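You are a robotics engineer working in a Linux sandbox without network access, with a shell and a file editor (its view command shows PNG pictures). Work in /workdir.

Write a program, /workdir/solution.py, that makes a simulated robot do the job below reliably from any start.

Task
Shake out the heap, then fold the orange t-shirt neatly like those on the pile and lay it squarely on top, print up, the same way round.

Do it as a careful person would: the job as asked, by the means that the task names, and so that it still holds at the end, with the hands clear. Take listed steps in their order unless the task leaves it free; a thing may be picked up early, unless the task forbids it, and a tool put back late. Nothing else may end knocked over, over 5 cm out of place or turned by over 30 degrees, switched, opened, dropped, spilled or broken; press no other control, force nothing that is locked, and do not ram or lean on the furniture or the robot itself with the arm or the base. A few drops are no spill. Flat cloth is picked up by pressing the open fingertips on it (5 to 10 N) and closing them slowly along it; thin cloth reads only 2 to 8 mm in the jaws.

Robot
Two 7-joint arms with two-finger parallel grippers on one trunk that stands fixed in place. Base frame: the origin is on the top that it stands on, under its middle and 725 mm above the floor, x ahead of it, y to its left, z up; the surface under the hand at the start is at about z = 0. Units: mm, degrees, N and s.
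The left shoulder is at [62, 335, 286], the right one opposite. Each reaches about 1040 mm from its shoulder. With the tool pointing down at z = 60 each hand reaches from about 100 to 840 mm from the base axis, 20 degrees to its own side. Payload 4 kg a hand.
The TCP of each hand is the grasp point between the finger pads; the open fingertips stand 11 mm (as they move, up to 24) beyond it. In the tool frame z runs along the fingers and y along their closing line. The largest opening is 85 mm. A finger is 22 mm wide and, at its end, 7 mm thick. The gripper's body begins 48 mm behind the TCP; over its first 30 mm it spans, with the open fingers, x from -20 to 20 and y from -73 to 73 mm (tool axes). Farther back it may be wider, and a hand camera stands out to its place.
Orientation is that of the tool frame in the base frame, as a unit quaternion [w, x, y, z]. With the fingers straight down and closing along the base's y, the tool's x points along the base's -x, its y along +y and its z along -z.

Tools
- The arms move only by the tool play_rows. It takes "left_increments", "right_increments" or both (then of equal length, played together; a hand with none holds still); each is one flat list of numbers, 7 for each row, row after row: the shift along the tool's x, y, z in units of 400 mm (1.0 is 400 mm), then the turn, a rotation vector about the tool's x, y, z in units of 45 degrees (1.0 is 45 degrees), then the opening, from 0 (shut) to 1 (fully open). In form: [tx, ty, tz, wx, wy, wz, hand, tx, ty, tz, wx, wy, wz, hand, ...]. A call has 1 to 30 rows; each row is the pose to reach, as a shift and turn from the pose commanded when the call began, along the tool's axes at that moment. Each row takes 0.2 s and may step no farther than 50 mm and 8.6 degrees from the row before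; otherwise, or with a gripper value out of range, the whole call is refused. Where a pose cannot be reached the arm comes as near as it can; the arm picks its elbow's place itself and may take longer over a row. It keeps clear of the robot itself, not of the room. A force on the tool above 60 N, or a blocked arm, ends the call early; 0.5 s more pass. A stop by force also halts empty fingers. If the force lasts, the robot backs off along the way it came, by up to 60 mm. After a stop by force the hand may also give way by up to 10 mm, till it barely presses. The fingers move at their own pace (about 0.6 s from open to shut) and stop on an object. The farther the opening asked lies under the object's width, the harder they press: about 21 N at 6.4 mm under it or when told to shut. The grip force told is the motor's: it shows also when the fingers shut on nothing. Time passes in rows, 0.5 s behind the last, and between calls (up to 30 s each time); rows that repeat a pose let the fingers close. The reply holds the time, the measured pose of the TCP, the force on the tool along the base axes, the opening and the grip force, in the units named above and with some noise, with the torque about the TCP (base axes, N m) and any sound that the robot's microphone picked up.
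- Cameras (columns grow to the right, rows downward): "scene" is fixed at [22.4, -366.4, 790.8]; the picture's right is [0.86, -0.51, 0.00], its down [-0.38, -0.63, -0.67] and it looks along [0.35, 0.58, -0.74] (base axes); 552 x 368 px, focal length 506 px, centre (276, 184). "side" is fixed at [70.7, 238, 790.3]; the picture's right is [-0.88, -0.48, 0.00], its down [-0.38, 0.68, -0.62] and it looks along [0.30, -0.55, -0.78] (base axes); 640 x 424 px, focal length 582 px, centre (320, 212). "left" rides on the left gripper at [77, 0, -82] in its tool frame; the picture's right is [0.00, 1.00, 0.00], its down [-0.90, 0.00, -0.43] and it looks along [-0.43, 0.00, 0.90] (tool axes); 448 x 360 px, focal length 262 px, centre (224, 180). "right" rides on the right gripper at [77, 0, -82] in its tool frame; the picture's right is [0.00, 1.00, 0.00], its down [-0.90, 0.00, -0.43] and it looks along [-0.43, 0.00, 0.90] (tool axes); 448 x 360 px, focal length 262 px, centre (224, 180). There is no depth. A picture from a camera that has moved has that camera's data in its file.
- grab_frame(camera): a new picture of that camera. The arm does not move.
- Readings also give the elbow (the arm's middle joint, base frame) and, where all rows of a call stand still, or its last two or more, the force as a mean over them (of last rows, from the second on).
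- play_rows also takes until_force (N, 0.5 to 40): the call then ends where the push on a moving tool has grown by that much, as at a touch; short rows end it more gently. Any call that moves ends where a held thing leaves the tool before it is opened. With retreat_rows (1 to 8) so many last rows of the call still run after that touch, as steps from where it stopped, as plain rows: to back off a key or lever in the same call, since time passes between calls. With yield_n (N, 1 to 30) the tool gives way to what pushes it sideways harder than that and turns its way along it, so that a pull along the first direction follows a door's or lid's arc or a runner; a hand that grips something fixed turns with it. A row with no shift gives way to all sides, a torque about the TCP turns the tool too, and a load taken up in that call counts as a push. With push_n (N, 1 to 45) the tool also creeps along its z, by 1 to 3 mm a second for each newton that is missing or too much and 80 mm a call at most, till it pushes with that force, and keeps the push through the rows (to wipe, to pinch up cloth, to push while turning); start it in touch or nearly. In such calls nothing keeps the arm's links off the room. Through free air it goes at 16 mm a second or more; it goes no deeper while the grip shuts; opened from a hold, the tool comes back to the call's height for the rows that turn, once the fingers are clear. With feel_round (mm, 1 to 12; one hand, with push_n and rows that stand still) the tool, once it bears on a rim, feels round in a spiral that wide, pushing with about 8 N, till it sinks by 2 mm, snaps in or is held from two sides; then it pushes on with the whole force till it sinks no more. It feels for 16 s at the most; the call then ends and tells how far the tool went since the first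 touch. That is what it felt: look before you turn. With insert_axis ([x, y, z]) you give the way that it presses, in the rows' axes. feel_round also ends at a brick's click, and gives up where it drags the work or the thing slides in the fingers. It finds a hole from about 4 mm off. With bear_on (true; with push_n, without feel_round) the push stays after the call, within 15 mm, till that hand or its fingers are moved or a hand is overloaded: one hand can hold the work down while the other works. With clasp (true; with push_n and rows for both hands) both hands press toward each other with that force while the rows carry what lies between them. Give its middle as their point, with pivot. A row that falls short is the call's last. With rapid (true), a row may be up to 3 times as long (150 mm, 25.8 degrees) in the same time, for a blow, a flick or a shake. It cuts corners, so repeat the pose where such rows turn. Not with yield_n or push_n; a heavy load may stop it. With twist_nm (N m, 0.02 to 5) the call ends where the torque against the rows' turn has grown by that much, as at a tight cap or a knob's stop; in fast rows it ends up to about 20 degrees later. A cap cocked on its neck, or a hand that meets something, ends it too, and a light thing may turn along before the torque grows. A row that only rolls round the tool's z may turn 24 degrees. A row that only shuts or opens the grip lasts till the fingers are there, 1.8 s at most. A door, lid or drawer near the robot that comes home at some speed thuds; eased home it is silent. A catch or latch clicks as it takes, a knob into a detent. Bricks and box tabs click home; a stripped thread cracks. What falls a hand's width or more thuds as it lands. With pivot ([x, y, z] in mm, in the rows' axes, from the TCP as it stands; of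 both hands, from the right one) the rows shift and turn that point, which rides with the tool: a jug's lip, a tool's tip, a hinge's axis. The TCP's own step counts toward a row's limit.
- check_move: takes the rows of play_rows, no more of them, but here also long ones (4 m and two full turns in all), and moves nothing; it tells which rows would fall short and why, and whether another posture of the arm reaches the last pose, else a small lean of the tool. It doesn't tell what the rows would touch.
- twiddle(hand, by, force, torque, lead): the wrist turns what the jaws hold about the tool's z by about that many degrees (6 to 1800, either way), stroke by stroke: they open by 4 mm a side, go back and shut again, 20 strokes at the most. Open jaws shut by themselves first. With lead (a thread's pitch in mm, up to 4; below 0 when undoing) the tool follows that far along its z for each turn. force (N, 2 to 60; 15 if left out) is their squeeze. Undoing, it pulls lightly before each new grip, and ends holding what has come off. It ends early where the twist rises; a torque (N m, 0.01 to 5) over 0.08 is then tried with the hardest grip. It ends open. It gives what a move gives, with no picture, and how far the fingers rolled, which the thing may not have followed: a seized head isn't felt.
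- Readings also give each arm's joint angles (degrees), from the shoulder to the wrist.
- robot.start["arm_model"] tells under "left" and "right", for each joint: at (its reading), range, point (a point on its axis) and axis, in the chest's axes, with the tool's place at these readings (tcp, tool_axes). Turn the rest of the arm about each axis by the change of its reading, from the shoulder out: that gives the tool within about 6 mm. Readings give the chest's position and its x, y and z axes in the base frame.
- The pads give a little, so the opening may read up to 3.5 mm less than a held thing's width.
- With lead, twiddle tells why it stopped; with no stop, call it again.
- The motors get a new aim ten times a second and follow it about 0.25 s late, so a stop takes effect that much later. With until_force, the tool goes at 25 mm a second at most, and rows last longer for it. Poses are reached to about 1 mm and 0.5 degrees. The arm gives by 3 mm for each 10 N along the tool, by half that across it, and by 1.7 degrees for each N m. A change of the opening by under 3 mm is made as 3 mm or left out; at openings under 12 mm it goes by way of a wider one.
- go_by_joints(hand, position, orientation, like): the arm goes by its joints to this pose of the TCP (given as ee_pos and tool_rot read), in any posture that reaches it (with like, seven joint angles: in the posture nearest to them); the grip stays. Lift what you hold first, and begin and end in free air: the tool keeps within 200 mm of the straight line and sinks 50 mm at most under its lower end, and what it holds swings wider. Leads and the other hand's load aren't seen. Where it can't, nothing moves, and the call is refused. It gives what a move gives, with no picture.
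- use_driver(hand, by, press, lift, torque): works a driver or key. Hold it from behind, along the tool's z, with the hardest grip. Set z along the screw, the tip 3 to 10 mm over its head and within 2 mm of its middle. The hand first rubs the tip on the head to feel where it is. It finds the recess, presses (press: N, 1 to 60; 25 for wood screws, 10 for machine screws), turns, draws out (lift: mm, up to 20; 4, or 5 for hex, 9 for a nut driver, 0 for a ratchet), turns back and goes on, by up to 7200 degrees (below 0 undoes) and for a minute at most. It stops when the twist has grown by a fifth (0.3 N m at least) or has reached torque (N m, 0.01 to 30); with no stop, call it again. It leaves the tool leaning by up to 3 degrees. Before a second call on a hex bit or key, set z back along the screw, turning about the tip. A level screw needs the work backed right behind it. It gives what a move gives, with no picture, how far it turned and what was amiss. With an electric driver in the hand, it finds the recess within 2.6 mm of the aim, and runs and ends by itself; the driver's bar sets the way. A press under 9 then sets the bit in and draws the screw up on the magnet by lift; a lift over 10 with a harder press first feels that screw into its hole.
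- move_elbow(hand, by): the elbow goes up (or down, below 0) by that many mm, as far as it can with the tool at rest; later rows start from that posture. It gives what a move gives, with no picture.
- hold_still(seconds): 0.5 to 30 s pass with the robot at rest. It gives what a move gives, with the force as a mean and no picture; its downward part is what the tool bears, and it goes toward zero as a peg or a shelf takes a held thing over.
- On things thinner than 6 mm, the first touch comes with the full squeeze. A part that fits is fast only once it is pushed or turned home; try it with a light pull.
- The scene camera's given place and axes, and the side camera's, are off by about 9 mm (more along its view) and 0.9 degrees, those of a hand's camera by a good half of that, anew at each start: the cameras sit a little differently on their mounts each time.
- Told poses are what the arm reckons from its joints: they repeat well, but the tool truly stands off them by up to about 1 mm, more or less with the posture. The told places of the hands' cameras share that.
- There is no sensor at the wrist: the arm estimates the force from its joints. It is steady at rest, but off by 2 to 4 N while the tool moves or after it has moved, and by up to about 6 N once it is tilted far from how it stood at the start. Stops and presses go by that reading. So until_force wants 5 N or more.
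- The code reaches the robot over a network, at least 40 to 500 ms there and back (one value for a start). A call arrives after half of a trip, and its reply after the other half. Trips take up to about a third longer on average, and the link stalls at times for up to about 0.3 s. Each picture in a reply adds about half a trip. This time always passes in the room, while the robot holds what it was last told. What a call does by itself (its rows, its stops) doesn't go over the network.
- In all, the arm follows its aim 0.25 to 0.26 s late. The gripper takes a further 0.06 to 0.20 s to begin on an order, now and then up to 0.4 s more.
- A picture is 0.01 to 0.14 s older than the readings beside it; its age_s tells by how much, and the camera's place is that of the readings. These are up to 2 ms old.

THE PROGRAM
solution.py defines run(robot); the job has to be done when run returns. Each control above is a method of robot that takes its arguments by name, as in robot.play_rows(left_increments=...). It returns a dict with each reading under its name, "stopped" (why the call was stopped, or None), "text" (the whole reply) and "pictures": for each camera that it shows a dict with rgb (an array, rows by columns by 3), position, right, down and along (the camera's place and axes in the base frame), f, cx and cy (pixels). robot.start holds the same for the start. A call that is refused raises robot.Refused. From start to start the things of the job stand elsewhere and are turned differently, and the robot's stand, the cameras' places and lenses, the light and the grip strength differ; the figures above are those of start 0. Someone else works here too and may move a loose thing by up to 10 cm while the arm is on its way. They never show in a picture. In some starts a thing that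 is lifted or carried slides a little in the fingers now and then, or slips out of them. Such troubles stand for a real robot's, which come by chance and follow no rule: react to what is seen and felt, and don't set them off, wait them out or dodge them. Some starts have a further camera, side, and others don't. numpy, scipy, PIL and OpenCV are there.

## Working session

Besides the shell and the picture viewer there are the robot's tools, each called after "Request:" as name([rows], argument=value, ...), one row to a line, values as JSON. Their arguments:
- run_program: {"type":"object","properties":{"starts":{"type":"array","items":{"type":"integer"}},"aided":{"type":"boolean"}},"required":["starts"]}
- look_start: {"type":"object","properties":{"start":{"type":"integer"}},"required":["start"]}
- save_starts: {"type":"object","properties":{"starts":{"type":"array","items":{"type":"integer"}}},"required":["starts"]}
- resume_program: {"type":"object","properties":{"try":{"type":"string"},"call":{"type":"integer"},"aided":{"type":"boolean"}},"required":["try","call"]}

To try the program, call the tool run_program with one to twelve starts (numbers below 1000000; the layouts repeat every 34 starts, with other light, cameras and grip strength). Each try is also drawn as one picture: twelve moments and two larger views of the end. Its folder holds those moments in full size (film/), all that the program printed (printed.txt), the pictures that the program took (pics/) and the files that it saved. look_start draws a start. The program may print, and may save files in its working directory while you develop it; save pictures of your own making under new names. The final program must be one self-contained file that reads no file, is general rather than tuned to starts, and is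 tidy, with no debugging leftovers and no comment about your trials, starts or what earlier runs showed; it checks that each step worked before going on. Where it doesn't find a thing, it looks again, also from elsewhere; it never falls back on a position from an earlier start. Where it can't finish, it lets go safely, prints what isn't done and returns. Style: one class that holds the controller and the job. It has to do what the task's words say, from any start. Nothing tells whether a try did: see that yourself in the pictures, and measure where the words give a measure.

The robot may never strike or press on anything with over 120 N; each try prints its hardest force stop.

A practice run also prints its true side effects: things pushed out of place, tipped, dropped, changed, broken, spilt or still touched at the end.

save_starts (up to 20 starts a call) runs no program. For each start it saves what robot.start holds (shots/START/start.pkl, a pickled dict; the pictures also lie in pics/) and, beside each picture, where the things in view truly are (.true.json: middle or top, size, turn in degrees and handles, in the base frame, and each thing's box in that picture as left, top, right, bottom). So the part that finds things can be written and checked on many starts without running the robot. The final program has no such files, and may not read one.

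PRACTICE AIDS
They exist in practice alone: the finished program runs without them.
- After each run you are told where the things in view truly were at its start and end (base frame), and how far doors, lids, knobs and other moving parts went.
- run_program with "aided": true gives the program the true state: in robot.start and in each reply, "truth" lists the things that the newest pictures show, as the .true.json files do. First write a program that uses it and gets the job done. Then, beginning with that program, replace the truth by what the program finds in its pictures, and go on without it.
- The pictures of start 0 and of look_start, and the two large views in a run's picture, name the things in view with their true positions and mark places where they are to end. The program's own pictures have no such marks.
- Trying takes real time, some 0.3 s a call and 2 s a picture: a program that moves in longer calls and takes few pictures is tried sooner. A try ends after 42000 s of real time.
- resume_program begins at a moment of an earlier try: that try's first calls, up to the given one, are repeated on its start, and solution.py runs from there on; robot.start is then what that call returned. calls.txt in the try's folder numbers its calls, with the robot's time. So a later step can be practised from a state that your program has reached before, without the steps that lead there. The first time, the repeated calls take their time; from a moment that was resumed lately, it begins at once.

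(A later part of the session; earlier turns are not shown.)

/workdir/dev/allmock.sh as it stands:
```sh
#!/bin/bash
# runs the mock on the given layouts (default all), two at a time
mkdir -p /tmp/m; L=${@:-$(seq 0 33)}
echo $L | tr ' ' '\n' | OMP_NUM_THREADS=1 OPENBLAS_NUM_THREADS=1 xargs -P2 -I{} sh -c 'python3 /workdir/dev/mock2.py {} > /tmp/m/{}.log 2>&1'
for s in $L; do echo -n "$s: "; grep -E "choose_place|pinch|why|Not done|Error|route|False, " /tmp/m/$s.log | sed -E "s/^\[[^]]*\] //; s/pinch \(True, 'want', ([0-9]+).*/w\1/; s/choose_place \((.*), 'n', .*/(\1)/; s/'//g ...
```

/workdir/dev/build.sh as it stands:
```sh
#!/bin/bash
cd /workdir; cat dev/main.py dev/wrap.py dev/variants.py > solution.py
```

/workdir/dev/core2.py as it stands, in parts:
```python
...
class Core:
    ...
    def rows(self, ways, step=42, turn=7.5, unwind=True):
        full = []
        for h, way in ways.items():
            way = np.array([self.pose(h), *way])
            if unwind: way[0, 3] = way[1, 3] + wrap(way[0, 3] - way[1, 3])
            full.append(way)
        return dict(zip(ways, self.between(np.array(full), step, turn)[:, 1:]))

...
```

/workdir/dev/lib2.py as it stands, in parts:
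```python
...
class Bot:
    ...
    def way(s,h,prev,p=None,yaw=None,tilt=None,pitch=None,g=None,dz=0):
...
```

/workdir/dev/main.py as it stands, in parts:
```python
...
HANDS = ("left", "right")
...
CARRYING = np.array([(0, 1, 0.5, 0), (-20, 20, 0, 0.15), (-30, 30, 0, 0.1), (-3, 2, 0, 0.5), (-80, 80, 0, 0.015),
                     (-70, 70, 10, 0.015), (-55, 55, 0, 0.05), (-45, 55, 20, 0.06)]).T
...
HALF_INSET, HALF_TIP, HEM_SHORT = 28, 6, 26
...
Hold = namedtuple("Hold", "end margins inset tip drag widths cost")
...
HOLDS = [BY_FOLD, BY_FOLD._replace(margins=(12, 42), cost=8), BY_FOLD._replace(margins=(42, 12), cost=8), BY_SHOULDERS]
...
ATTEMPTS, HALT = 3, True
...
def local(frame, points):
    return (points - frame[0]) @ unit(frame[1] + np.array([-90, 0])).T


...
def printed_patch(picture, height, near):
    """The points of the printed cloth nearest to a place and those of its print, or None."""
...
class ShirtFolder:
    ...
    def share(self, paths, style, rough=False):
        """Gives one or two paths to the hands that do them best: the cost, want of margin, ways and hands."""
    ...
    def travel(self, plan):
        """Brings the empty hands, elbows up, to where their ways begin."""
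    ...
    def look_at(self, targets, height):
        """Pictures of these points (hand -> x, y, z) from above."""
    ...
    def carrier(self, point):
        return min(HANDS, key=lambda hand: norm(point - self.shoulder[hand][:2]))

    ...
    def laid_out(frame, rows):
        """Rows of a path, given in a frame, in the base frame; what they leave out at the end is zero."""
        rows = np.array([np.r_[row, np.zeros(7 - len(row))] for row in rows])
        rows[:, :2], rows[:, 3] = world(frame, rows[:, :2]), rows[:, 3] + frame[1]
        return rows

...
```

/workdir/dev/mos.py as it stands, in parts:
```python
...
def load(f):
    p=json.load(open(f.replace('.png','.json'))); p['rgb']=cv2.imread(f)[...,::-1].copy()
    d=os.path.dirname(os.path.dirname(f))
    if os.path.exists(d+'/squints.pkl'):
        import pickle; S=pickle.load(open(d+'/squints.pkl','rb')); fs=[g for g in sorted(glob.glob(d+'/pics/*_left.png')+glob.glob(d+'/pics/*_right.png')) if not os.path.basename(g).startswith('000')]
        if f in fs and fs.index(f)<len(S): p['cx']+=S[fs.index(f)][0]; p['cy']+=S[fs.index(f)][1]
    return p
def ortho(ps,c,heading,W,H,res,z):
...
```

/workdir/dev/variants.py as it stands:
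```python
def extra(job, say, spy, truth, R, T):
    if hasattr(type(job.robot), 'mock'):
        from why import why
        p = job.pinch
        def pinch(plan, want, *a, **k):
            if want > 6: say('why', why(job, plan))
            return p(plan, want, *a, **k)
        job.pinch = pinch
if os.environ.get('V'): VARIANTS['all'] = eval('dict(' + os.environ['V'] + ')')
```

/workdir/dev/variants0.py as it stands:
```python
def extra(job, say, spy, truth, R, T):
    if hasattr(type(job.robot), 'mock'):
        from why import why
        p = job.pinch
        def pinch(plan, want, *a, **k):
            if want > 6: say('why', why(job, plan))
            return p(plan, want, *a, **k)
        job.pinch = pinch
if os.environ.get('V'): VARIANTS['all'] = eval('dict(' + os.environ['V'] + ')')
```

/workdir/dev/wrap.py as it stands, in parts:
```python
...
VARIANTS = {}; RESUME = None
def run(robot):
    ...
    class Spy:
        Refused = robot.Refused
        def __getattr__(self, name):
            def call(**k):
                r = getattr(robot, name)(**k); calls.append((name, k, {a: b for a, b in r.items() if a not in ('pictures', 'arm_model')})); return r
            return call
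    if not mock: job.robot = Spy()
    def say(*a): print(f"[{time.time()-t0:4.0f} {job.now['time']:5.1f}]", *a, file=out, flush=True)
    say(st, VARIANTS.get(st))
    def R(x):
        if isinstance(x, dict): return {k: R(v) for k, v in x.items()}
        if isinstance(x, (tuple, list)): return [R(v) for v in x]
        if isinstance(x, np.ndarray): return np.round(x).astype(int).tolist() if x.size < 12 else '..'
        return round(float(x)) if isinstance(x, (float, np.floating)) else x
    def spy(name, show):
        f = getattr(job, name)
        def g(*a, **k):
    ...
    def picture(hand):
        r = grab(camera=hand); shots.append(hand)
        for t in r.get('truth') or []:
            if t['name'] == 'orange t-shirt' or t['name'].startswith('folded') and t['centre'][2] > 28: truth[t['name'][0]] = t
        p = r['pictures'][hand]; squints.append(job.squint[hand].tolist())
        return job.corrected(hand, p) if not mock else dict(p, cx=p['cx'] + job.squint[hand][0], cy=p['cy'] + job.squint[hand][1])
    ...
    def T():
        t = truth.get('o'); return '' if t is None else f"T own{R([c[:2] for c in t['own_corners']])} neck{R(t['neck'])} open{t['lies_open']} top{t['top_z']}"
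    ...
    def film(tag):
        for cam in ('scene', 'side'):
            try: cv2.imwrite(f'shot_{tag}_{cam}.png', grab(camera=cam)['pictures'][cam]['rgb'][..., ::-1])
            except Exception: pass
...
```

```bash
cd /workdir; cp dev/variants0.py dev/variants.py; cat >> dev/variants.py <<'E'
def V(lean=None, **k):
    hold = {a: k.pop(a) for a in list(k) if a in Hold._fields}
    k['HOLDS'] = [h._replace(**hold) if h.end else h for h in HOLDS]; k['ATTEMPTS'] = 1
    if lean is not None:
        k['CARRYING'] = CARRYING.copy(); k['CARRYING'][2, 7] = lean
    return k
FILM = POST = 0
UPRIGHT = np.array([(0, 1, 0.5, 0), (-5, 5, 0, 0.3), (-15, 15, 0, 0.2), (-2, 2, 0, 0.5), (-15, 15, 0, 0.2), (-2, 2, 0, 0.5), (-15, 15, 0, 0.2), (-2, 2, 0, 0.5)]).T
extra0 = extra
def extra(job, say, spy, truth, R, T):
    extra0(job, say, spy, truth, R, T)
    mock = hasattr(type(job.robot), 'mock')
    lay, move, neat = job.lay, job.move, job.lies_neatly
    def filmed(ways, legs=(3, -2), turn_back=False):
        if not (turn_back and FILM) or mock: return lay(ways, legs, turn_back)
        n = [0]
        def mv(w, step=42, **k):
            r = move(w, step, **k); n[0] += 1
            if n[0] <= 3:
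                job.film(n[0])
                for h in HANDS: cv2.imwrite(f'shot_{n[0]}_{h}.png', job.picture(h)['rgb'][..., ::-1])
            return r
        job.move = mv
        r = lay(ways, (3, -7, -4, -2), True); job.move = move
        return r
    job.lay = filmed
    def shot(tag):
        p, = job.look_at({job.carrier(job.pile[0]): np.r_[job.pile[0], job.pile_height]}, 380)
        if not mock: pickle.dump((p, job.pile, truth), open(f'end{tag}.pkl', 'wb'))
        seen = printed_patch(p, job.pile_height + 15, job.pile[0])
        say('shot', tag, seen and (R(local(job.pile, seen[0]).min(0)), R(local(job.pile, seen[0]).max(0)), R(local(job.pile, seen[1]).mean(0))), T())
        return seen
    def stroke(rows):
        _, want, plan, hands = job.share([job.laid_out(job.pile, rows)], UPRIGHT)
        say('stroke', R(want), hands)
        if want < 15:
            job.travel(plan); way = plan[hands[0]]; way[:, 6] = rows[0][5]
            job.move({hands[0]: way[1:2]}); job.move({hands[0]: way[2:]}, 14)
    def after():
        r = neat(); seen = shot(0)
        if seen is None or not POST: return True
        x = local(job.pile, seen[0])[:, 0]; z = job.pile_height; off = local(job.pile, seen[1]).mean(0)[0]
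        if POST == 1:
            first = 1 if x.max() > -x.min() else -1
            for k, s in enumerate((first, -first)):
                if (s * x).max() > 96 or k == 0:
                    stroke([(s * a, 55, b, 0, 1, 60) for a, b in ((142, z - 2), (125, z - 2), (98, z - 2), (120, z + 5))]); seen = shot(k + 1) or seen
                    x = local(job.pile, seen[0])[:, 0]
        else:
            d = -np.sign(off) * max(15, 1.6 * abs(off))
            stroke([(off + a, 45, b, 90, 1, 60) for a, b in ((0, z + 30), (0, z - 1 + 3 * (POST - 2)), (d, z - 1 + 3 * (POST - 2)), (d, z + 30))]); shot(1)
        return True
    job.lies_neatly = after
VARIANTS.update({250: V(FILM=1, POST=1), 254: V(inset=15, POST=2), 256: V(tip=5, POST=1), 258: V(drag=85, POST=3), 266: V(drag=30, FILM=1, POST=1), 271: V(inset=15, tip=5, POST=2),
    249: V(HEM_SHORT=14, POST=1), 262: V(HALT=(3, -2), POST=3), 267: V(widths=(0.88, 0.8), POST=1), 268: V(lean=-15, POST=2), 239: V(FILM=1, POST=1), 260: V(POST=1)})
E
sed -i 's/say(st, VARIANTS.get(st))/say(st, {k: (v[0] if k == "HOLDS" else v[2] if k == "CARRYING" else v) for k, v in VARIANTS.get(st, {}).items()})/' dev/wrap.py; dev/build.sh; grep -n "def __init__" -A8 dev/mock.py | head -30; timeout 570 dev/allmock.sh 250 254 239 260 | cut -c1-400; tail -5 /tmp/m/250.log /tmp/m/254.log
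```

```text
6:    def __init__(s,st):
7-        s.mock=st; s.start=pickle.load(open(f'/workdir/shots/{st%34}/start.pkl','rb')); th={}
8-        for f in glob.glob(f'/workdir/shots/{st%34}/pics/*.true.json'):
9-            for t in json.load(open(f))['things']: th[(t['name'],tuple(t['centre']))]=t
10-        s.start['truth']=list(th.values()); s.arm={h:Arm(s.start,h) for h in HANDS}; s.q={h:np.array(s.start[h+'_joint angles']) for h in HANDS}; s.w={h:85. for h in HANDS}; s.t=0
11-    def reply(s):
12-        r=dict(s.start); r['time']=round(s.t,1); r['text']=''; r['truth']=None
13-        for h in HANDS:
14-            p,R,P,_=s.arm[h].fk(s.q[h]); x=Rot.from_matrix(R).as_quat()
250: ([295,-30],163,room,47,[1,0,0,0,0]) ([400,-45],150,room,57,[0,0]) w0 w0 w0 w0 w0 w0 [  37 286.9]
254: ([248,-11],168,room,10,[0,0,0,0,0]) ([355,0],240,room,49,[0,0]) w0 w0 R[r,l,r],22 w0 w0 w0 R[r,l,l],20 w0 R[l,r,l],53 [  65 309.3]
239: ([346,-22],610,room,60,[13,0,0,0,0]) ([400,-45],150,room,75,[1,0]) w0 R[l,r,l],29 w0 w0 w0 R[r,l,r,l],26 w0 w3 [ 272 333.3]
260: ([329,-43],595,room,62,[2,1,0,0,1]) ([400,-45],120,room,78,[1,0]) w0 w0 w0 w0 R[r,l,r,l],26 w0 w1 [  75 334.9]tail: option used in invalid context -- 5
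```

```bash
cd /workdir; tail -n 7 /tmp/m/250.log | cut -c1-200; tail -n 6 /tmp/m/254.log | cut -c1-200; cp dev/main.py dev/main_021.py
```

```text
[  36 273.0] swing ('right', True, 0)
[  37 273.0] lies_neatly True
[  37 273.9] shot 0 ([-88, -107], [88, 105], [1, -25]) 
[  37 273.9] stroke 0 ('right',)
[  37 279.2] swing ('right', True, 0)
[  37 286.9] shot 1 ([-88, -107], [88, 106], [0, -25]) 
[  37 286.9] end  None
[  64 290.5] shot 0 ([-88, -106], [86, 105], [0, -23]) 
[  65 290.5] stroke 0 ('right',)
[  65 298.4] swing ('right', True, 0)
[  65 309.3] swing ('right', True, 0)
[  65 309.3] shot 1 ([-87, -106], [86, 106], [1, -23]) 
[  65 309.3] end  None
```

Request:
run_program(starts=[250,254,256,258,266,271,249,262,267,268,239,260], aided=true)

```text
start 250: the program ran to its end; ended at 357 s after 160 calls; force stops 0; side effects: none; picture: runs/021_start250/film.png
truly, at the start (base frame, mm): orange t-shirt middle [460.0, -55.0, 32.0], its own corners (two of the hem, then the upper outer ends) [[390.0, -94.0, 1.0], [452.0, -55.0, 1.0], [547.0, -123.0, 1.0], [377.0, -10.0, 1.0]], the middle of its top edge [545.0, -40.0, 5.0], 21% lying open; checked duster middle [631.0, -256.0, 21.0], its own corners [[626.0, -284.0, 1.0], [588.0, -175.0, 1.0], [620.0, -208.0, 44.0], [648.0, -394.0, 1.0]], 21% lying open; folded orange t-shirt middle [453.0, -484.0, 37.0], turned -32.0 degrees; folded orange t-shirt middle [450.0, -476.0, 16.0], turned -35.0 degrees; shirt board middle [451.0, -477.0, 3.0], turned -34.0 degrees
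truly, at the end (base frame, mm): orange t-shirt middle [445.0, -474.0, 58.0], its own corners (two of the hem, then the upper outer ends) [[409.0, -354.0, 8.0], [569.0, -456.0, 55.0], [484.0, -433.0, 64.0], [462.0, -374.0, 58.0]], the middle of its top edge [515.0, -392.0, 48.0], 31% lying open; folded orange t-shirt middle [449.0, -484.0, 37.0], turned -32.0 degrees; shirt board middle [451.0, -477.0, 3.0], turned -34.0 degrees; checked duster middle [631.0, -256.0, 21.0], its own corners [[626.0, -284.0, 1.0], [589.0, -176.0, 1.0], [620.0, -208.0, 44.0], [648.0, -394.0, 1.0]], 21% lying open

start 254: the program ran to its end; ended at 438 s after 152 calls; force stops 0; side effects: none; picture: runs/021_start254/film.png
truly, at the start (base frame, mm): orange t-shirt middle [395.0, 53.0, 32.0], its own corners (two of the hem, then the upper outer ends) [[338.0, -3.0, 1.0], [387.0, 51.0, 1.0], [497.0, 11.0, 1.0], [303.0, 75.0, 1.0]], the middle of its top edge [473.0, 91.0, 5.0], 21% lying open; checked duster middle [560.0, -186.0, 21.0], its own corners [[555.0, -213.0, 1.0], [518.0, -105.0, 1.0], [550.0, -138.0, 44.0], [577.0, -323.0, 1.0]], 21% lying open; folded orange t-shirt middle [382.0, -428.0, 37.0], turned -39.0 degrees; folded orange t-shirt middle [381.0, -420.0, 16.0], turned -42.0 degrees; shirt board middle [382.0, -421.0, 3.0], turned -40.0 degrees
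truly, at the end (base frame, mm): orange t-shirt middle [381.0, -422.0, 61.0], its own corners (two of the hem, then the upper outer ends) [[364.0, -277.0, 35.0], [490.0, -397.0, 52.0], [365.0, -361.0, 65.0], [461.0, -401.0, 56.0]], the middle of its top edge [450.0, -345.0, 49.0], 27% lying open; folded orange t-shirt middle [382.0, -428.0, 37.0], turned -39.0 degrees; folded orange t-shirt middle [381.0, -420.0, 16.0], turned -42.0 degrees; shirt board middle [382.0, -421.0, 3.0], turned -40.0 degrees

start 256: the program ran to its end; ended at 333 s after 140 calls; force stops 0; side effects: none; picture: runs/021_start256/film.png
truly, at the start (base frame, mm): orange t-shirt middle [404.0, -52.0, 32.0], its own corners (two of the hem, then the upper outer ends) [[354.0, -114.0, 1.0], [397.0, -55.0, 1.0], [510.0, -82.0, 1.0], [310.0, -41.0, 1.0]], the middle of its top edge [477.0, -6.0, 5.0], 21% lying open; folded orange t-shirt middle [372.0, -420.0, 37.0], turned -54.0 degrees; folded orange t-shirt middle [373.0, -412.0, 16.0], turned -57.0 degrees; shirt board middle [373.0, -413.0, 3.0], turned -55.0 degrees; checked duster middle [631.0, -256.0, 21.0], its own corners [[626.0, -284.0, 1.0], [588.0, -175.0, 1.0], [620.0, -208.0, 44.0], [648.0, -394.0, 1.0]], 21% lying open
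truly, at the end (base frame, mm): orange t-shirt middle [377.0, -415.0, 62.0], its own corners (two of the hem, then the upper outer ends) [[421.0, -329.0, 52.0], [472.0, -412.0, 52.0], [465.0, -372.0, 53.0], [428.0, -439.0, 66.0]], the middle of its top edge [454.0, -338.0, 45.0], 27% lying open; folded orange t-shirt middle [372.0, -420.0, 37.0], turned -54.0 degrees; folded orange t-shirt middle [373.0, -412.0, 16.0], turned -57.0 degrees; shirt board middle [373.0, -413.0, 3.0], turned -55.0 degrees; checked duster middle [631.0, -256.0, 21.0], its own corners [[626.0, -284.0, 1.0], [588.0, -175.0, 1.0], [620.0, -208.0, 44.0], [648.0, -394.0, 1.0]], 21% lying open

start 258: the program ran to its end; ended at 368 s after 136 calls; force stops 0; side effects: none; picture: runs/021_start258/film.png
truly, at the start (base frame, mm): orange t-shirt middle [430.0, 25.0, 32.0], its own corners (two of the hem, then the upper outer ends) [[371.0, -27.0, 1.0], [422.0, 24.0, 1.0], [530.0, -21.0, 1.0], [339.0, 52.0, 1.0]], the middle of its top edge [510.0, 60.0, 5.0], 21% lying open; checked duster middle [595.0, -221.0, 21.0], its own corners [[590.0, -249.0, 1.0], [553.0, -140.0, 1.0], [585.0, -173.0, 44.0], [612.0, -359.0, 1.0]], 21% lying open; folded orange t-shirt middle [411.0, -425.0, 37.0], turned -24.0 degrees; folded orange t-shirt middle [408.0, -418.0, 16.0], turned -27.0 degrees; shirt board middle [409.0, -419.0, 3.0], turned -25.0 degrees
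truly, at the end (base frame, mm): orange t-shirt middle [184.0, -76.0, 23.0], its own corners (two of the hem, then the upper outer ends) [[77.0, -76.0, 2.0], [115.0, -152.0, 2.0], [181.0, -50.0, 14.0], [123.0, -35.0, 8.0]], the middle of its top edge [167.0, -135.0, 1.0], 21% lying open
Not done: the shirt isn't neatly on the pile, because its folds don't stay

start 266: the program ran to its end; ended at 372 s after 170 calls; force stops 0; side effects: none; picture: runs/021_start266/film.png
truly, at the start (base frame, mm): orange t-shirt middle [425.0, 36.0, 32.0], its own corners (two of the hem, then the upper outer ends) [[400.0, -39.0, 1.0], [419.0, 31.0, 1.0], [535.0, 46.0, 1.0], [333.0, 13.0, 1.0]], the middle of its top edge [477.0, 106.0, 5.0], 20% lying open; folded orange t-shirt middle [342.0, -410.0, 37.0], turned -35.0 degrees; checked duster middle [595.0, -221.0, 21.0], its own corners [[590.0, -249.0, 1.0], [553.0, -140.0, 1.0], [585.0, -173.0, 44.0], [612.0, -359.0, 1.0]], 21% lying open; folded orange t-shirt middle [340.0, -402.0, 16.0], turned -37.0 degrees; shirt board middle [341.0, -403.0, 3.0], turned -36.0 degrees
truly, at the end (base frame, mm): orange t-shirt middle [348.0, -391.0, 59.0], its own corners (two of the hem, then the upper outer ends) [[311.0, -283.0, 15.0], [446.0, -387.0, 52.0], [343.0, -335.0, 71.0], [375.0, -286.0, 36.0]], the middle of its top edge [437.0, -329.0, 27.0], 31% lying open; folded orange t-shirt middle [343.0, -411.0, 37.0], turned -35.0 degrees; shirt board middle [341.0, -403.0, 3.0], turned -36.0 degrees

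start 271: the program ran to its end; ended at 332 s after 144 calls; force stops 0; side effects: none; picture: runs/021_start271/film.png
truly, at the start (base frame, mm): orange t-shirt middle [489.0, -24.0, 32.0], its own corners (two of the hem, then the upper outer ends) [[417.0, -58.0, 1.0], [481.0, -23.0, 1.0], [571.0, -97.0, 1.0], [409.0, 27.0, 1.0]], the middle of its top edge [575.0, -14.0, 5.0], 20% lying open; folded orange t-shirt middle [391.0, -408.0, 37.0], turned -59.0 degrees; folded orange t-shirt middle [392.0, -400.0, 16.0], turned -61.0 degrees; shirt board middle [393.0, -401.0, 3.0], turned -60.0 degrees; checked duster middle [631.0, -256.0, 21.0], its own corners [[626.0, -284.0, 1.0], [588.0, -175.0, 1.0], [620.0, -208.0, 44.0], [648.0, -394.0, 1.0]], 21% lying open
truly, at the end (base frame, mm): orange t-shirt middle [391.0, -409.0, 61.0], its own corners (two of the hem, then the upper outer ends) [[431.0, -310.0, 53.0], [488.0, -404.0, 52.0], [438.0, -399.0, 66.0], [439.0, -446.0, 65.0]], the middle of its top edge [490.0, -341.0, 42.0], 27% lying open; folded orange t-shirt middle [391.0, -408.0, 37.0], turned -59.0 degrees; folded orange t-shirt middle [392.0, -400.0, 16.0], turned -61.0 degrees; shirt board middle [393.0, -401.0, 3.0], turned -60.0 degrees; checked duster middle [631.0, -256.0, 21.0], its own corners [[626.0, -284.0, 1.0], [588.0, -175.0, 1.0], [620.0, -208.0, 44.0], [648.0, -394.0, 1.0]], 21% lying open

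start 249: the program ran to its end; ended at 348 s after 145 calls; force stops 0; side effects: none; picture: runs/021_start249/film.png
truly, at the start (base frame, mm): orange t-shirt middle [432.0, 7.0, 32.0], its own corners (two of the hem, then the upper outer ends) [[406.0, -68.0, 1.0], [426.0, 2.0, 1.0], [542.0, 16.0, 1.0], [340.0, -16.0, 1.0]], the middle of its top edge [484.0, 76.0, 5.0], 21% lying open; checked duster middle [595.0, -221.0, 21.0], its own corners [[590.0, -249.0, 1.0], [553.0, -140.0, 1.0], [585.0, -173.0, 44.0], [612.0, -359.0, 1.0]], 21% lying open; folded orange t-shirt middle [366.0, -450.0, 37.0], turned -19.0 degrees; folded orange t-shirt middle [362.0, -443.0, 16.0], turned -21.0 degrees; shirt board middle [364.0, -444.0, 3.0], turned -20.0 degrees
truly, at the end (base frame, mm): orange t-shirt middle [369.0, -456.0, 60.0], its own corners (two of the hem, then the upper outer ends) [[293.0, -348.0, 49.0], [454.0, -385.0, 53.0], [405.0, -379.0, 53.0], [441.0, -444.0, 64.0]], the middle of its top edge [381.0, -345.0, 49.0], 30% lying open; folded orange t-shirt middle [369.0, -452.0, 37.0], turned -19.0 degrees; folded orange t-shirt middle [364.0, -444.0, 16.0], turned -22.0 degrees; shirt board middle [364.0, -444.0, 3.0], turned -20.0 degrees

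start 262: the program ran to its end; ended at 345 s after 140 calls; force stops 0; side effects: none; picture: runs/021_start262/film.png
truly, at the start (base frame, mm): orange t-shirt middle [362.0, -20.0, 32.0], its own corners (two of the hem, then the upper outer ends) [[294.0, -60.0, 1.0], [354.0, -20.0, 1.0], [451.0, -85.0, 1.0], [278.0, 23.0, 1.0]], the middle of its top edge [447.0, -2.0, 5.0], 20% lying open; checked duster middle [560.0, -256.0, 21.0], its own corners [[555.0, -284.0, 1.0], [518.0, -175.0, 1.0], [550.0, -208.0, 44.0], [577.0, -394.0, 1.0]], 21% lying open; folded orange t-shirt middle [309.0, -433.0, 37.0], turned -42.0 degrees; folded orange t-shirt middle [309.0, -425.0, 16.0], turned -45.0 degrees; shirt board middle [310.0, -426.0, 3.0], turned -43.0 degrees
truly, at the end (base frame, mm): orange t-shirt middle [313.0, -423.0, 55.0], its own corners (two of the hem, then the upper outer ends) [[283.0, -299.0, 8.0], [434.0, -445.0, 23.0], [370.0, -373.0, 55.0], [345.0, -341.0, 57.0]], the middle of its top edge [391.0, -348.0, 45.0], 33% lying open; shirt board middle [310.0, -426.0, 3.0], turned -43.0 degrees

start 267: the program ran to its end; ended at 457 s after 177 calls; force stops 0; side effects: none; picture: runs/021_start267/film.png
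truly, at the start (base frame, mm): orange t-shirt middle [373.0, 57.0, 32.0], its own corners (two of the hem, then the upper outer ends) [[310.0, 8.0, 1.0], [365.0, 56.0, 1.0], [469.0, 4.0, 1.0], [284.0, 89.0, 1.0]], the middle of its top edge [454.0, 86.0, 5.0], 21% lying open; checked duster middle [560.0, -186.0, 21.0], its own corners [[555.0, -213.0, 1.0], [518.0, -105.0, 1.0], [550.0, -138.0, 44.0], [577.0, -323.0, 1.0]], 21% lying open; folded orange t-shirt middle [373.0, -421.0, 37.0], turned -43.0 degrees; folded orange t-shirt middle [372.0, -412.0, 16.0], turned -45.0 degrees; shirt board middle [373.0, -414.0, 3.0], turned -44.0 degrees
truly, at the end (base frame, mm): orange t-shirt middle [365.0, -420.0, 63.0], its own corners (two of the hem, then the upper outer ends) [[396.0, -324.0, 52.0], [459.0, -389.0, 52.0], [346.0, -356.0, 67.0], [438.0, -429.0, 64.0]], the middle of its top edge [444.0, -337.0, 49.0], 25% lying open; folded orange t-shirt middle [373.0, -421.0, 37.0], turned -43.0 degrees; folded orange t-shirt middle [372.0, -413.0, 16.0], turned -45.0 degrees; shirt board middle [373.0, -414.0, 3.0], turned -44.0 degrees; checked duster middle [557.0, -192.0, 20.0], its own corners [[546.0, -219.0, 1.0], [510.0, -114.0, 1.0], [533.0, -181.0, 58.0], [577.0, -324.0, 1.0]], 22% lying open

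start 268: the program ran to its end; ended at 351 s after 150 calls; force stops 0; side effects: none; picture: runs/021_start268/film.png
truly, at the start (base frame, mm): orange t-shirt middle [468.0, -51.0, 32.0], its own corners (two of the hem, then the upper outer ends) [[432.0, -122.0, 1.0], [461.0, -56.0, 1.0], [578.0, -58.0, 1.0], [374.0, -61.0, 1.0]], the middle of its top edge [529.0, 10.0, 5.0], 20% lying open; folded orange t-shirt middle [434.0, -431.0, 37.0], turned -26.0 degrees; folded orange t-shirt middle [431.0, -423.0, 16.0], turned -29.0 degrees; shirt board middle [432.0, -424.0, 3.0], turned -27.0 degrees; checked duster middle [631.0, -256.0, 21.0], its own corners [[626.0, -284.0, 1.0], [588.0, -175.0, 1.0], [620.0, -208.0, 44.0], [648.0, -394.0, 1.0]], 21% lying open
truly, at the end (base frame, mm): orange t-shirt middle [441.0, -430.0, 55.0], its own corners (two of the hem, then the upper outer ends) [[368.0, -309.0, 34.0], [548.0, -408.0, 48.0], [554.0, -370.0, 49.0], [480.0, -350.0, 50.0]], the middle of its top edge [484.0, -328.0, 48.0], 34% lying open; folded orange t-shirt middle [431.0, -423.0, 16.0], turned -29.0 degrees; shirt board middle [432.0, -424.0, 3.0], turned -27.0 degrees; checked duster middle [630.0, -258.0, 20.0], its own corners [[626.0, -284.0, 1.0], [588.0, -176.0, 1.0], [624.0, -222.0, 42.0], [648.0, -394.0, 1.0]], 22% lying open

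start 239: the program ran to its end; ended at 254 s after 99 calls; force stops 0; side effects: none; picture: runs/021_start239/film.png
truly, at the start (base frame, mm): orange t-shirt middle [447.0, -297.0, 32.0], its own corners (two of the hem, then the upper outer ends) [[368.0, -305.0, 1.0], [440.0, -294.0, 1.0], [500.0, -394.0, 1.0], [389.0, -223.0, 1.0]], the middle of its top edge [531.0, -317.0, 5.0], 21% lying open; checked duster middle [415.0, -577.0, 21.0], its own corners [[392.0, -593.0, 1.0], [442.0, -490.0, 1.0], [441.0, -536.0, 44.0], [330.0, -687.0, 1.0]], 21% lying open; folded orange t-shirt middle [151.0, -534.0, 37.0], turned -94.0 degrees; shirt board middle [157.0, -530.0, 3.0], turned -95.0 degrees
truly, at the end (base frame, mm): orange t-shirt middle [323.0, 6.0, 8.0], its own corners (two of the hem, then the upper outer ends) [[490.0, 164.0, 28.0], [510.0, 121.0, 15.0], [201.0, -63.0, 8.0], [269.0, -96.0, 11.0]], the middle of its top edge [165.0, -104.0, 2.0], 48% lying open
Not done: the shirt isn't neatly on the pile, because the cloth lies out of the arms' reach

start 260: the program ran to its end; ended at 429 s after 160 calls; force stops 0; side effects: none; picture: runs/021_start260/film.png
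truly, at the start (base frame, mm): orange t-shirt middle [375.0, -278.0, 32.0], its own corners (two of the hem, then the upper outer ends) [[298.0, -259.0, 1.0], [369.0, -272.0, 1.0], [392.0, -387.0, 1.0], [345.0, -188.0, 1.0]], the middle of its top edge [448.0, -325.0, 5.0], 20% lying open; checked duster middle [415.0, -577.0, 21.0], its own corners [[391.0, -593.0, 1.0], [442.0, -490.0, 1.0], [441.0, -536.0, 44.0], [329.0, -687.0, 1.0]], 21% lying open; folded orange t-shirt middle [164.0, -572.0, 37.0], turned -92.0 degrees; folded orange t-shirt middle [170.0, -566.0, 16.0], turned -94.0 degrees; shirt board middle [169.0, -567.0, 3.0], turned -93.0 degrees
truly, at the end (base frame, mm): orange t-shirt middle [165.0, -568.0, 57.0], its own corners (two of the hem, then the upper outer ends) [[246.0, -454.0, 2.0], [244.0, -662.0, 53.0], [228.0, -553.0, 59.0], [240.0, -560.0, 61.0]], the middle of its top edge [275.0, -585.0, 46.0], 32% lying open; folded orange t-shirt middle [159.0, -570.0, 37.0], turned -93.0 degrees; folded orange t-shirt middle [166.0, -562.0, 16.0], turned -95.0 degrees; shirt board middle [169.0, -567.0, 3.0], turned -93.0 degrees; checked duster middle [410.0, -579.0, 19.0], its own corners [[391.0, -593.0, 1.0], [442.0, -490.0, 1.0], [400.0, -583.0, 46.0], [329.0, -688.0, 1.0]], 23% lying open
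```

```bash
cd /workdir; cat > dev/ends3.py <<'E'
# strip, packet (mirrored) and the saved end shots
import sys,re,glob,os,cv2,numpy as np,pickle
sys.path.insert(0,'/workdir/dev')
from mos import load,ortho
out=sys.argv[1]; RES=float(os.environ.get('RES',1.6)); cols=[]; NS=int(os.environ.get('NS',3))
for a in sys.argv[3:]:
    d=f'/workdir/runs/{sys.argv[2]}_start{a}'; log=open(d+'/log.txt').read()
    fs=[f for f in sorted(glob.glob(d+'/pics/*_left.png')+glob.glob(d+'/pics/*_right.png')) if not os.path.basename(f).startswith('000')]
    ks=[int(k) for k in re.findall(r'see_shirt #(\d+)',log)]; hd=float(re.findall(r'align \[\[\[.*?\], (.*?)\]',log)[-1]); ims=[]
    for k,H in ((ks[-2],480),(ks[-1],280)):
        c=np.load(f'{d}/cloth{k}.npy'); ims.append(ortho([load(f) for f in fs[k-2:k]],(c.min(0)+c.max(0))/2,hd,280,H,RES,15)[:,::-1])
    for t in range(NS):
        if os.path.exists(f'{d}/end{t}.pkl'):
            p,pile,truth=pickle.load(open(f'{d}/end{t}.pkl','rb')); ims.append(ortho([p],pile[0],pile[1],280,280,RES,64))
        else: ims.append(np.zeros_like(ims[1]))
    im=np.ascontiguousarray(np.vstack(ims)); cv2.putText(im,a,(3,14),0,.45,(0,255,255),1); cols.append(im)
cv2.imwrite(out,np.hstack(cols)[...,::-1],[cv2.IMWRITE_JPEG_QUALITY,90])
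E
python3 dev/ends3.py /tmp/a.jpg 021 250 254 256 266 271 249 262 267 268 260; python3 dev/tilts.py 021:{254,256,271,249,262,267,268,260}; for s in 258 239; do cut -c1-190 runs/021_start$s/log.txt | grep -v swing | tail -22; done
```

```text
021:254 n32 t8.4 w[2.0, 6.7] span127 turn-26 l:(l8 p-3 y-0)(l-2 p-17 y-1)(l-2 p-28 y-4)(l18 p-11 y-6) r:(l-0 p-11 y1)(l-5 p-5 y2)(l-8 p1 y5)(l-20 p2 y5)
021:256 n37 t8.7 w[7.2, 1.7] span134 turn34 l:(l-1 p-3 y2)(l-7 p-24 y-3)(l-14 p-38 y-7)(l4 p-17 y-7) r:(l4 p-18 y2)(l12 p-10 y-2)(l20 p-3 y-5)(l-21 p-3 y-7)
021:271 n39 t9.7 w[8.0, 8.0] span139 turn38 l:(l0 p-20 y0)(l1 p-19 y0)(l1 p-18 y0)(l-1 p-13 y-2) r:(l0 p-6 y0)(l4 p-8 y-0)(l6 p-10 y-1)(l-24 p-1 y-2)
021:249 n38 t8.9 w[3.8, 2.1] span139 turn65 l:(l1 p-6 y-1)(l16 p-1 y-2)(l26 p2 y-5)(l35 p-6 y-3) r:(l8 p-14 y-1)(l7 p-18 y-3)(l12 p-20 y-6)(l-20 p-1 y-4)
021:262 n37 t9.8 w[1.9, 1.9] span132 turn72 l:(l8 p-21 y1)(l7 p-25 y1)(l12 p-28 y2)(l28 p-4 y1) r:(l9 p-6 y-1)(l15 p-7 y-1)(l25 p-7 y-1)(l-19 p-1 y0)
021:267 n34 t9.7 w[4.8, 7.0] span132 turn-27 l:(l9 p-1 y-2)(l12 p-5 y2)(l21 p-7 y6)(l12 p-12 y9) r:(l0 p-18 y-2)(l-5 p-12 y1)(l-8 p-7 y4)(l-20 p4 y7)
021:268 n38 t9.0 w[1.9, 1.9] span135 turn80 l:(l8 p-19 y0)(l6 p-23 y1)(l10 p-26 y2)(l30 p-11 y5) r:(l9 p-6 y-2)(l7 p-4 y-0)(l11 p-2 y-0)(l15 p-9 y1)
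021:260 n51 t13.3 w[1.6, 3.2] span141 turn42 l:(l5 p-31 y8)(l-8 p-36 y5)(l-14 p-40 y3)(l49 p-28 y20) r:(l7 p-6 y-14)(l-13 p1 y-16)(l-22 p6 y-14)(l-21 p4 y-16)
[4365 201.3] plan_carry (0, 180, (12, 12), 'size', [175, 221])
[4366 201.3] route (['r', 'l', 'r'], 22)
[4540 226.2] pinch (True, 'want', 0, [(2.4, 28), (2.4, 26)], {'r': ([445, -243], 'l-3p1', 30), 'l': ([137, -276], 'l-3p29', 26)}, 56)
[4822 241.5] see_shirt #24 c62 area 114 print False T own[[520, 70], [490, -89], [187, 34], [221, 189]] neck[83, -15, 2] open0.73 top26.0
[4822 241.5] fold_side True
[5028 253.6] pinch (True, 'want', 0, [(2.0, 27), (3.2, 26)], {'r': ([509, 77], 'l-3p0', 31), 'l': ([221, 210], 'l-3p14', 35)}, 66)
[5222 259.3] route (['l', 'l', 'r'], 16)
[5248 269.8] see_shirt #28 c72 area 68 print False T own[[505, -69], [492, -97], [187, 19], [180, -105]] neck[84, -15, 2] open0.47 top26.0
[5248 269.8] fold_side True
[5248 269.8] align [[[500, -90], 171.1], 439]
[5384 286.7] pinch (True, 'want', 0, [(4.8, 28), (5.2, 26)], {'r': ([489, -158], 'l-6p8', 10), 'l': ([514, -24], 'l-6p1', 17)}, 78)
[5633 300.1] see_shirt #32 c83 area 36 print False T own[[73, -7], [79, -48], [184, 23], [176, -103]] neck[83, -16, 2] open0.24 top38.0
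[5656 308.0] study_pile ([[411, -428], 66], [186, 225], 48, 'T', ([411.0, -425.0, 37.0], 66.0))
[5671 308.0] plan_carry (7, 180, (12, 12), 'size', [172, 231])
[5905 335.2] deepen 
[6740 345.3] nip_deeper (['right'], True, [1.6, 6.0])
[6740 345.3] pinch (True, 'want', 7, [(1.6, 30), (6.0, 31)], {'r': ([278, -121], 'l0p0', 22), 'l': ([290, 14], 'l-10p25', 28)}, 94)
[6970 351.9] play ['stopped in row 28 (left hand): the held thing left the tool; the commanded pose is now the measured one']
[7265 360.8] lay LOST
[7287 367.4] see_shirt #37 c99 area 31 print False T own[[77, -76], [115, -152], [181, -50], [123, -35]] neck[167, -135, 1] open0.21 top73.0
[7287 367.4] is_oblong NO
[7287 367.4] end T own[[77, -76], [115, -152], [181, -50], [123, -35]] neck[167, -135, 1] open0.21 top73.0 [[66.0, -13.0, 8.0], [202.0, -197.0, 6.0], [287.0, -114.0, 17.0], [128.0, 26.0, 17.
[ 466  78.7] choose_place ([400, -45], 195, 'room', 85, [1, 1], 'n', 0)
[1129  97.7] pinch (True, 'want', 0, [(4.5, 28), (4.8, 27)], {'l': ([370, -201], 'l0p0', 22), 'r': ([511, -406], 'l-3p0', 1)}, 24)
[2519 109.7] shake ([4.5, 4.5], 'span', 420)
[3115 129.9] calibrate ('left', [1.9, -0.4])
[3168 145.2] calibrate ('right', [2.3, -2.8])
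[3185 149.1] see_shirt #16 c39 area 95 print False T own[[475, 139], [555, -164], [319, -296], [218, 110]] neck[371, -59, 6] open0.65 top36.0
[3185 149.1] find_hem [[[517, -3], 196], 163]
[3186 149.1] align [[[518, -4], 194.9], 286]
[3480 175.1] pinch (True, 'want', 0, [(3.6, 26), (2.7, 26)], {'r': ([550, -140], 'l-3p0', 18), 'l': ([476, 132], 'l-3p1', 16)}, 45)
[4185 194.5] see_shirt #20 c50 area 141 print False T own[[415, 268], [583, 5], [294, -177], [113, 124]] neck[163, -103, 3] open0.92 top33.0
[4185 194.5] find_hem [[[499, 134], 212], 161]
[4185 194.5] align [[[499, 140], 215.5], 425]
[4185 194.5] lies_flat True
[4188 194.5] plan_carry (4, 180, (12, 42), 'size', [176, 222])
[4337 210.8] pinch (True, 'want', 0, [(2.4, 27), (5.7, 28)], {'l': ([563, -14], 'l-3p11', 30), 'r': ([325, -218], 'l-3p1', 30)}, 54)
[4671 225.8] see_shirt #24 c60 area 108 print False T own[[412, 270], [504, 130], [198, -60], [113, 124]] neck[162, -102, 2] open0.72 top33.0
[4671 225.8] fold_side True
[4877 241.0] pinch (True, 'want', 0, [(3.9, 26), (2.7, 27)], {'l': ([397, 262], 'l-3p0', 31), 'r': ([102, 140], 'l-3p0', 30)}, 66)
[5112 253.4] see_shirt #28 c71 area 72 print False T own[[490, 164], [510, 121], [201, -63], [269, -96]] neck[165, -104, 2] open0.48 top39.0
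[5112 253.4] fold_side True
[5112 253.4] align [[[506, 147], 217.0], 437]
[5121 253.4] end T own[[490, 164], [510, 121], [201, -63], [269, -96]] neck[165, -104, 2] open0.48 top39.0 [[122.0, -38.0, 7.0], [211.0, -167.0, 13.0], [551.0, 70.0, 8.0], [471.0, 205.0, 3.0
```

View /tmp/a.jpg

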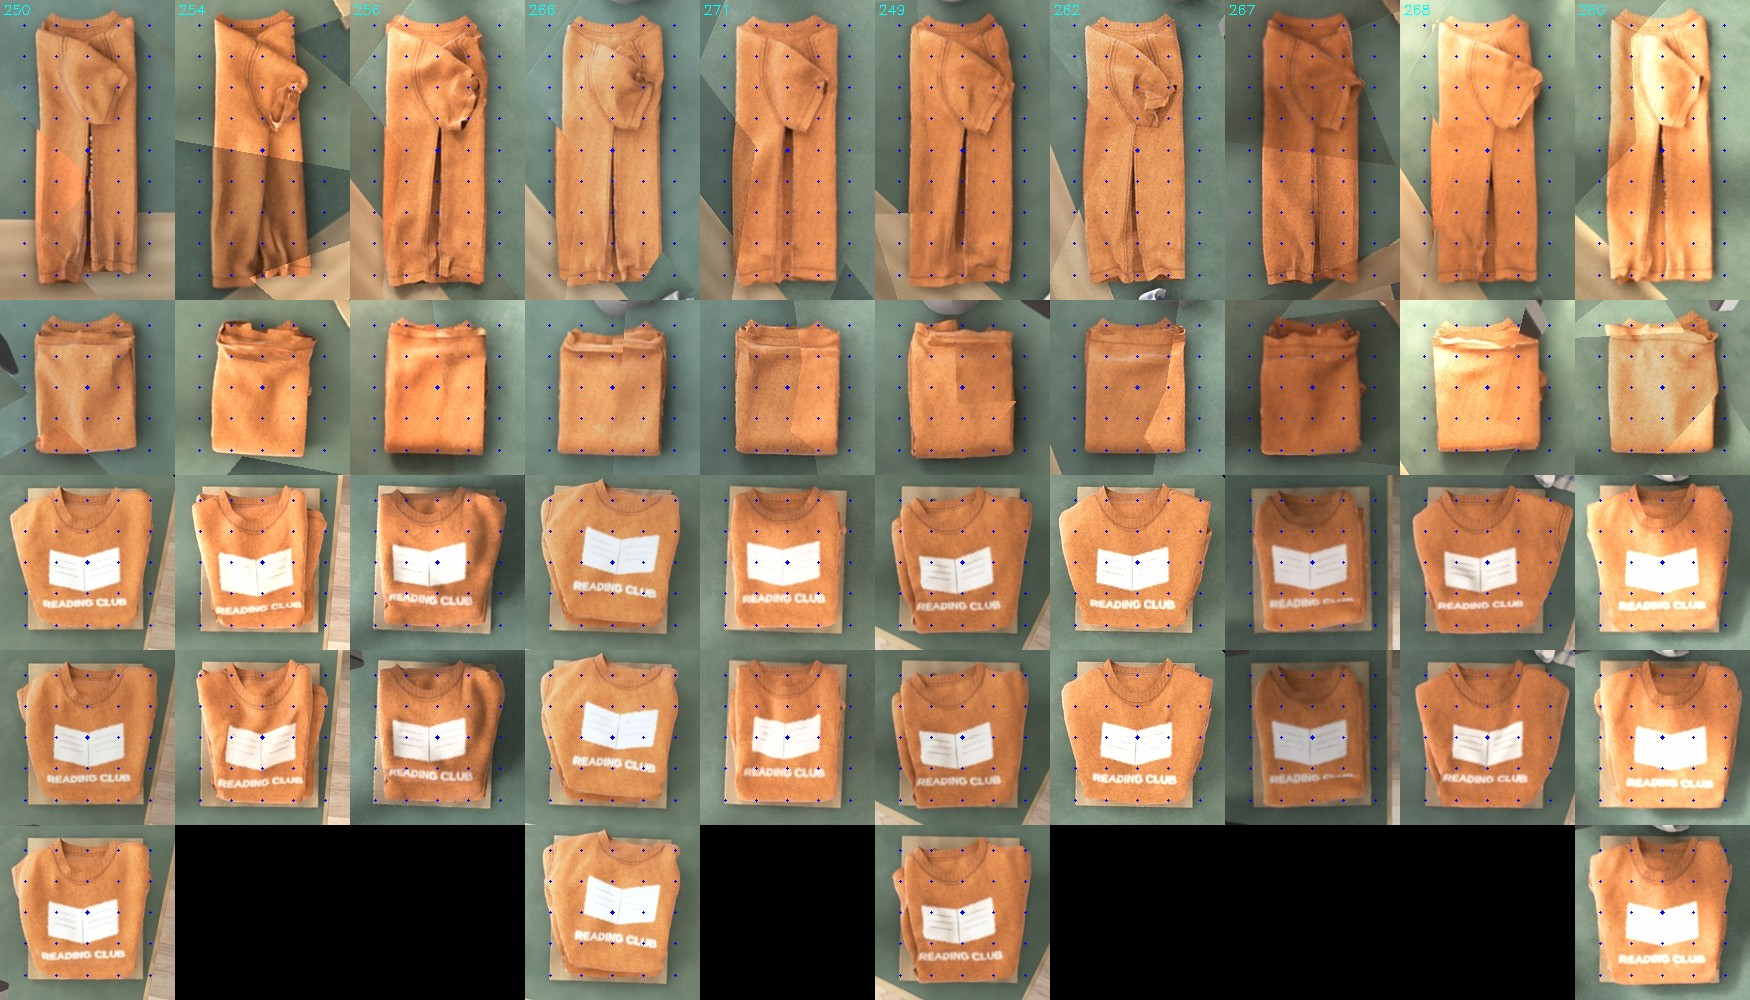

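```bash
cd /workdir; for s in 250 254 256 266 271 249 262 267 268 260; do echo "== $s"; awk '/plan_carry/{n=NR} {l[NR]=$0} END{for(i=n;i<=NR;i++) print l[i]}' runs/021_start$s/log.txt | grep -v "swing\|route\|stroke\|^\[.*end" | cut -c14-175 | grep -v "shot [12]"; done; python3 - <<'E'
import cv2,numpy as np,glob,os
rows=[]
for s in (250,266):
    for n in (1,2):
        r=[]
        for c in ('scene','side','left','right'):
            f=f'/workdir/runs/021_start{s}/shot_{n}_{c}.png'
            im=cv2.imread(f) if os.path.exists(f) else np.zeros((300,420,3),'u1')
            r.append(cv2.resize(im,(420,300)))
        rows.append(np.hstack(r))
cv2.imwrite('/tmp/b.jpg',np.vstack(rows))
E
```

```text
== 250
plan_carry (0, 180, (12, 12), 'size', [170, 228])
pinch (True, 'want', 0, [(2.9, 29), (2.9, 28)], {'r': ([409, -84], 'l-10p18', 20), 'l': ([316, 14], 'l-10p1', 37)}, 90)
lies_neatly True
shot 0 ([-115, -105], [105, 120], [-5, -12]) T own[[407, -352], [575, -457], [486, -432], [466, -374]] neck[517, -391, 48] open0.31 top85.0
== 254
plan_carry (0, 180, (12, 12), 'size', [173, 224])
deepen 
nip_deeper (['right'], True, [2.0, 6.7])
pinch (True, 'want', 0, [(2.0, 30), (6.7, 29)], {'r': ([331, -32], 'l0p12', 20), 'l': ([205, -17], 'l-10p1', 21)}, 97)
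lies_neatly True
shot 0 ([-105, -104], [100, 119], [-11, -17]) T own[[364, -275], [486, -395], [361, -359], [456, -398]] neck[441, -340, 49] open0.27 top85.0
== 256
plan_carry (0, 180, (12, 12), 'size', [171, 224])
deepen 
nip_deeper (['left'], True, [7.2, 1.7])
pinch (True, 'want', 0, [(7.2, 31), (1.7, 28)], {'r': ([321, -93], 'l-5p18', 22), 'l': ([335, 41], 'l-0p1', 17)}, 90)
lies_neatly True
shot 0 ([-93, -103], [107, 119], [-13, -4]) T own[[421, -329], [472, -412], [464, -372], [428, -439]] neck[454, -339, 46] open0.28 top84.0
== 266
plan_carry (0, 180, (12, 12), 'size', [179, 220])
deepen 
deepen 
nip_deeper (['right', 'left'], True, [4.3, 6.9])
pinch (True, 'want', 0, [(4.3, 28), (6.9, 30)], {'r': ([290, -67], 'l0p7', 19), 'l': ([298, 70], 'l-0p18', 23)}, 97)
lies_neatly True
shot 0 ([-99, -105], [108, 128], [11, 16]) T own[[309, -284], [445, -385], [341, -335], [373, -285]] neck[435, -326, 29] open0.32 top83.0
== 271
plan_carry (0, 180, (12, 12), 'size', [175, 221])
deepen 
deepen 
nip_deeper (['right', 'left'], True, [8.0, 8.0])
pinch (True, 'want', 0, [(8.0, 29), (8.0, 30)], {'r': ([312, -116], 'l-0p6', 24), 'l': ([328, 22], 'l-0p20', 13)}, 93)
lies_neatly True
shot 0 ([-93, -105], [92, 120], [-7, -2]) T own[[428, -311], [485, -404], [437, -397], [436, -446]] neck[484, -339, 48] open0.27 top84.0
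== 249
plan_carry (1, 180, (12, 12), 'size', [179, 229])
deepen 
nip_deeper (['left'], True, [3.8, 2.1])
pinch (True, 'want', 1, [(3.8, 31), (2.1, 30)], {'r': ([288, -74], 'l-10p13', 20), 'l': ([285, 65], 'l-0p7', 36)}, 92)
lies_neatly True
shot 0 ([-109, -111], [109, 120], [-9, -16]) T own[[291, -345], [452, -384], [402, -377], [438, -442]] neck[377, -344, 49] open0.3 top84.0
== 262
plan_carry (0, 180, (12, 12), 'size', [171, 222])
pinch (True, 'want', 0, [(1.9, 29), (1.9, 29)], {'r': ([271, -118], 'l-10p6', 19), 'l': ([326, 6], 'l-10p21', 29)}, 90)
lies_neatly True
shot 0 ([-118, -107], [118, 126], [-8, -11]) T own[[279, -299], [437, -444], [366, -370], [337, -343]] neck[384, -344, 46] open0.33 top80.0
== 267
plan_carry (0, 180, (12, 12), 'size', [172, 227])
deepen 
nip_deeper (['right'], True, [4.8, 7.0])
pinch (True, 'want', 0, [(4.8, 32), (7.0, 28)], {'r': ([308, -55], 'l-0p19', 20), 'l': ([176, -34], 'l-10p0', 16)}, 120)
lies_neatly True
shot 0 ([-92, -107], [85, 114], [-4, -7]) T own[[396, -324], [459, -389], [346, -356], [438, -429]] neck[444, -337, 49] open0.25 top87.0
== 268
plan_carry (4, 180, (12, 12), 'size', [185, 219])
pinch (True, 'want', 4, [(1.9, 28), (1.9, 28)], {'r': ([314, -93], 'l-10p6', 18), 'l': ([350, 39], 'l-10p19', 31)}, 97)
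lies_neatly False
shot 0 ([-117, -113], [135, 124], [-12, -13]) T own[[362, -314], [539, -403], [543, -366], [469, -344]] neck[471, -323, 48] open0.34 top81.0
== 260
plan_carry (0, 180, (12, 12), 'size', [183, 231])
pinch (True, 'want', 0, [(1.6, 27), (3.2, 30)], {'r': ([272, 6], 'l-11p6', 22), 'l': ([372, 112], 'l-9p30', 55)}, 98)
lies_neatly True
shot 0 ([-113, -112], [113, 129], [-2, -14]) T own[[248, -455], [250, -662], [232, -554], [244, -561]] neck[279, -585, 46] open0.32 top82.0
```

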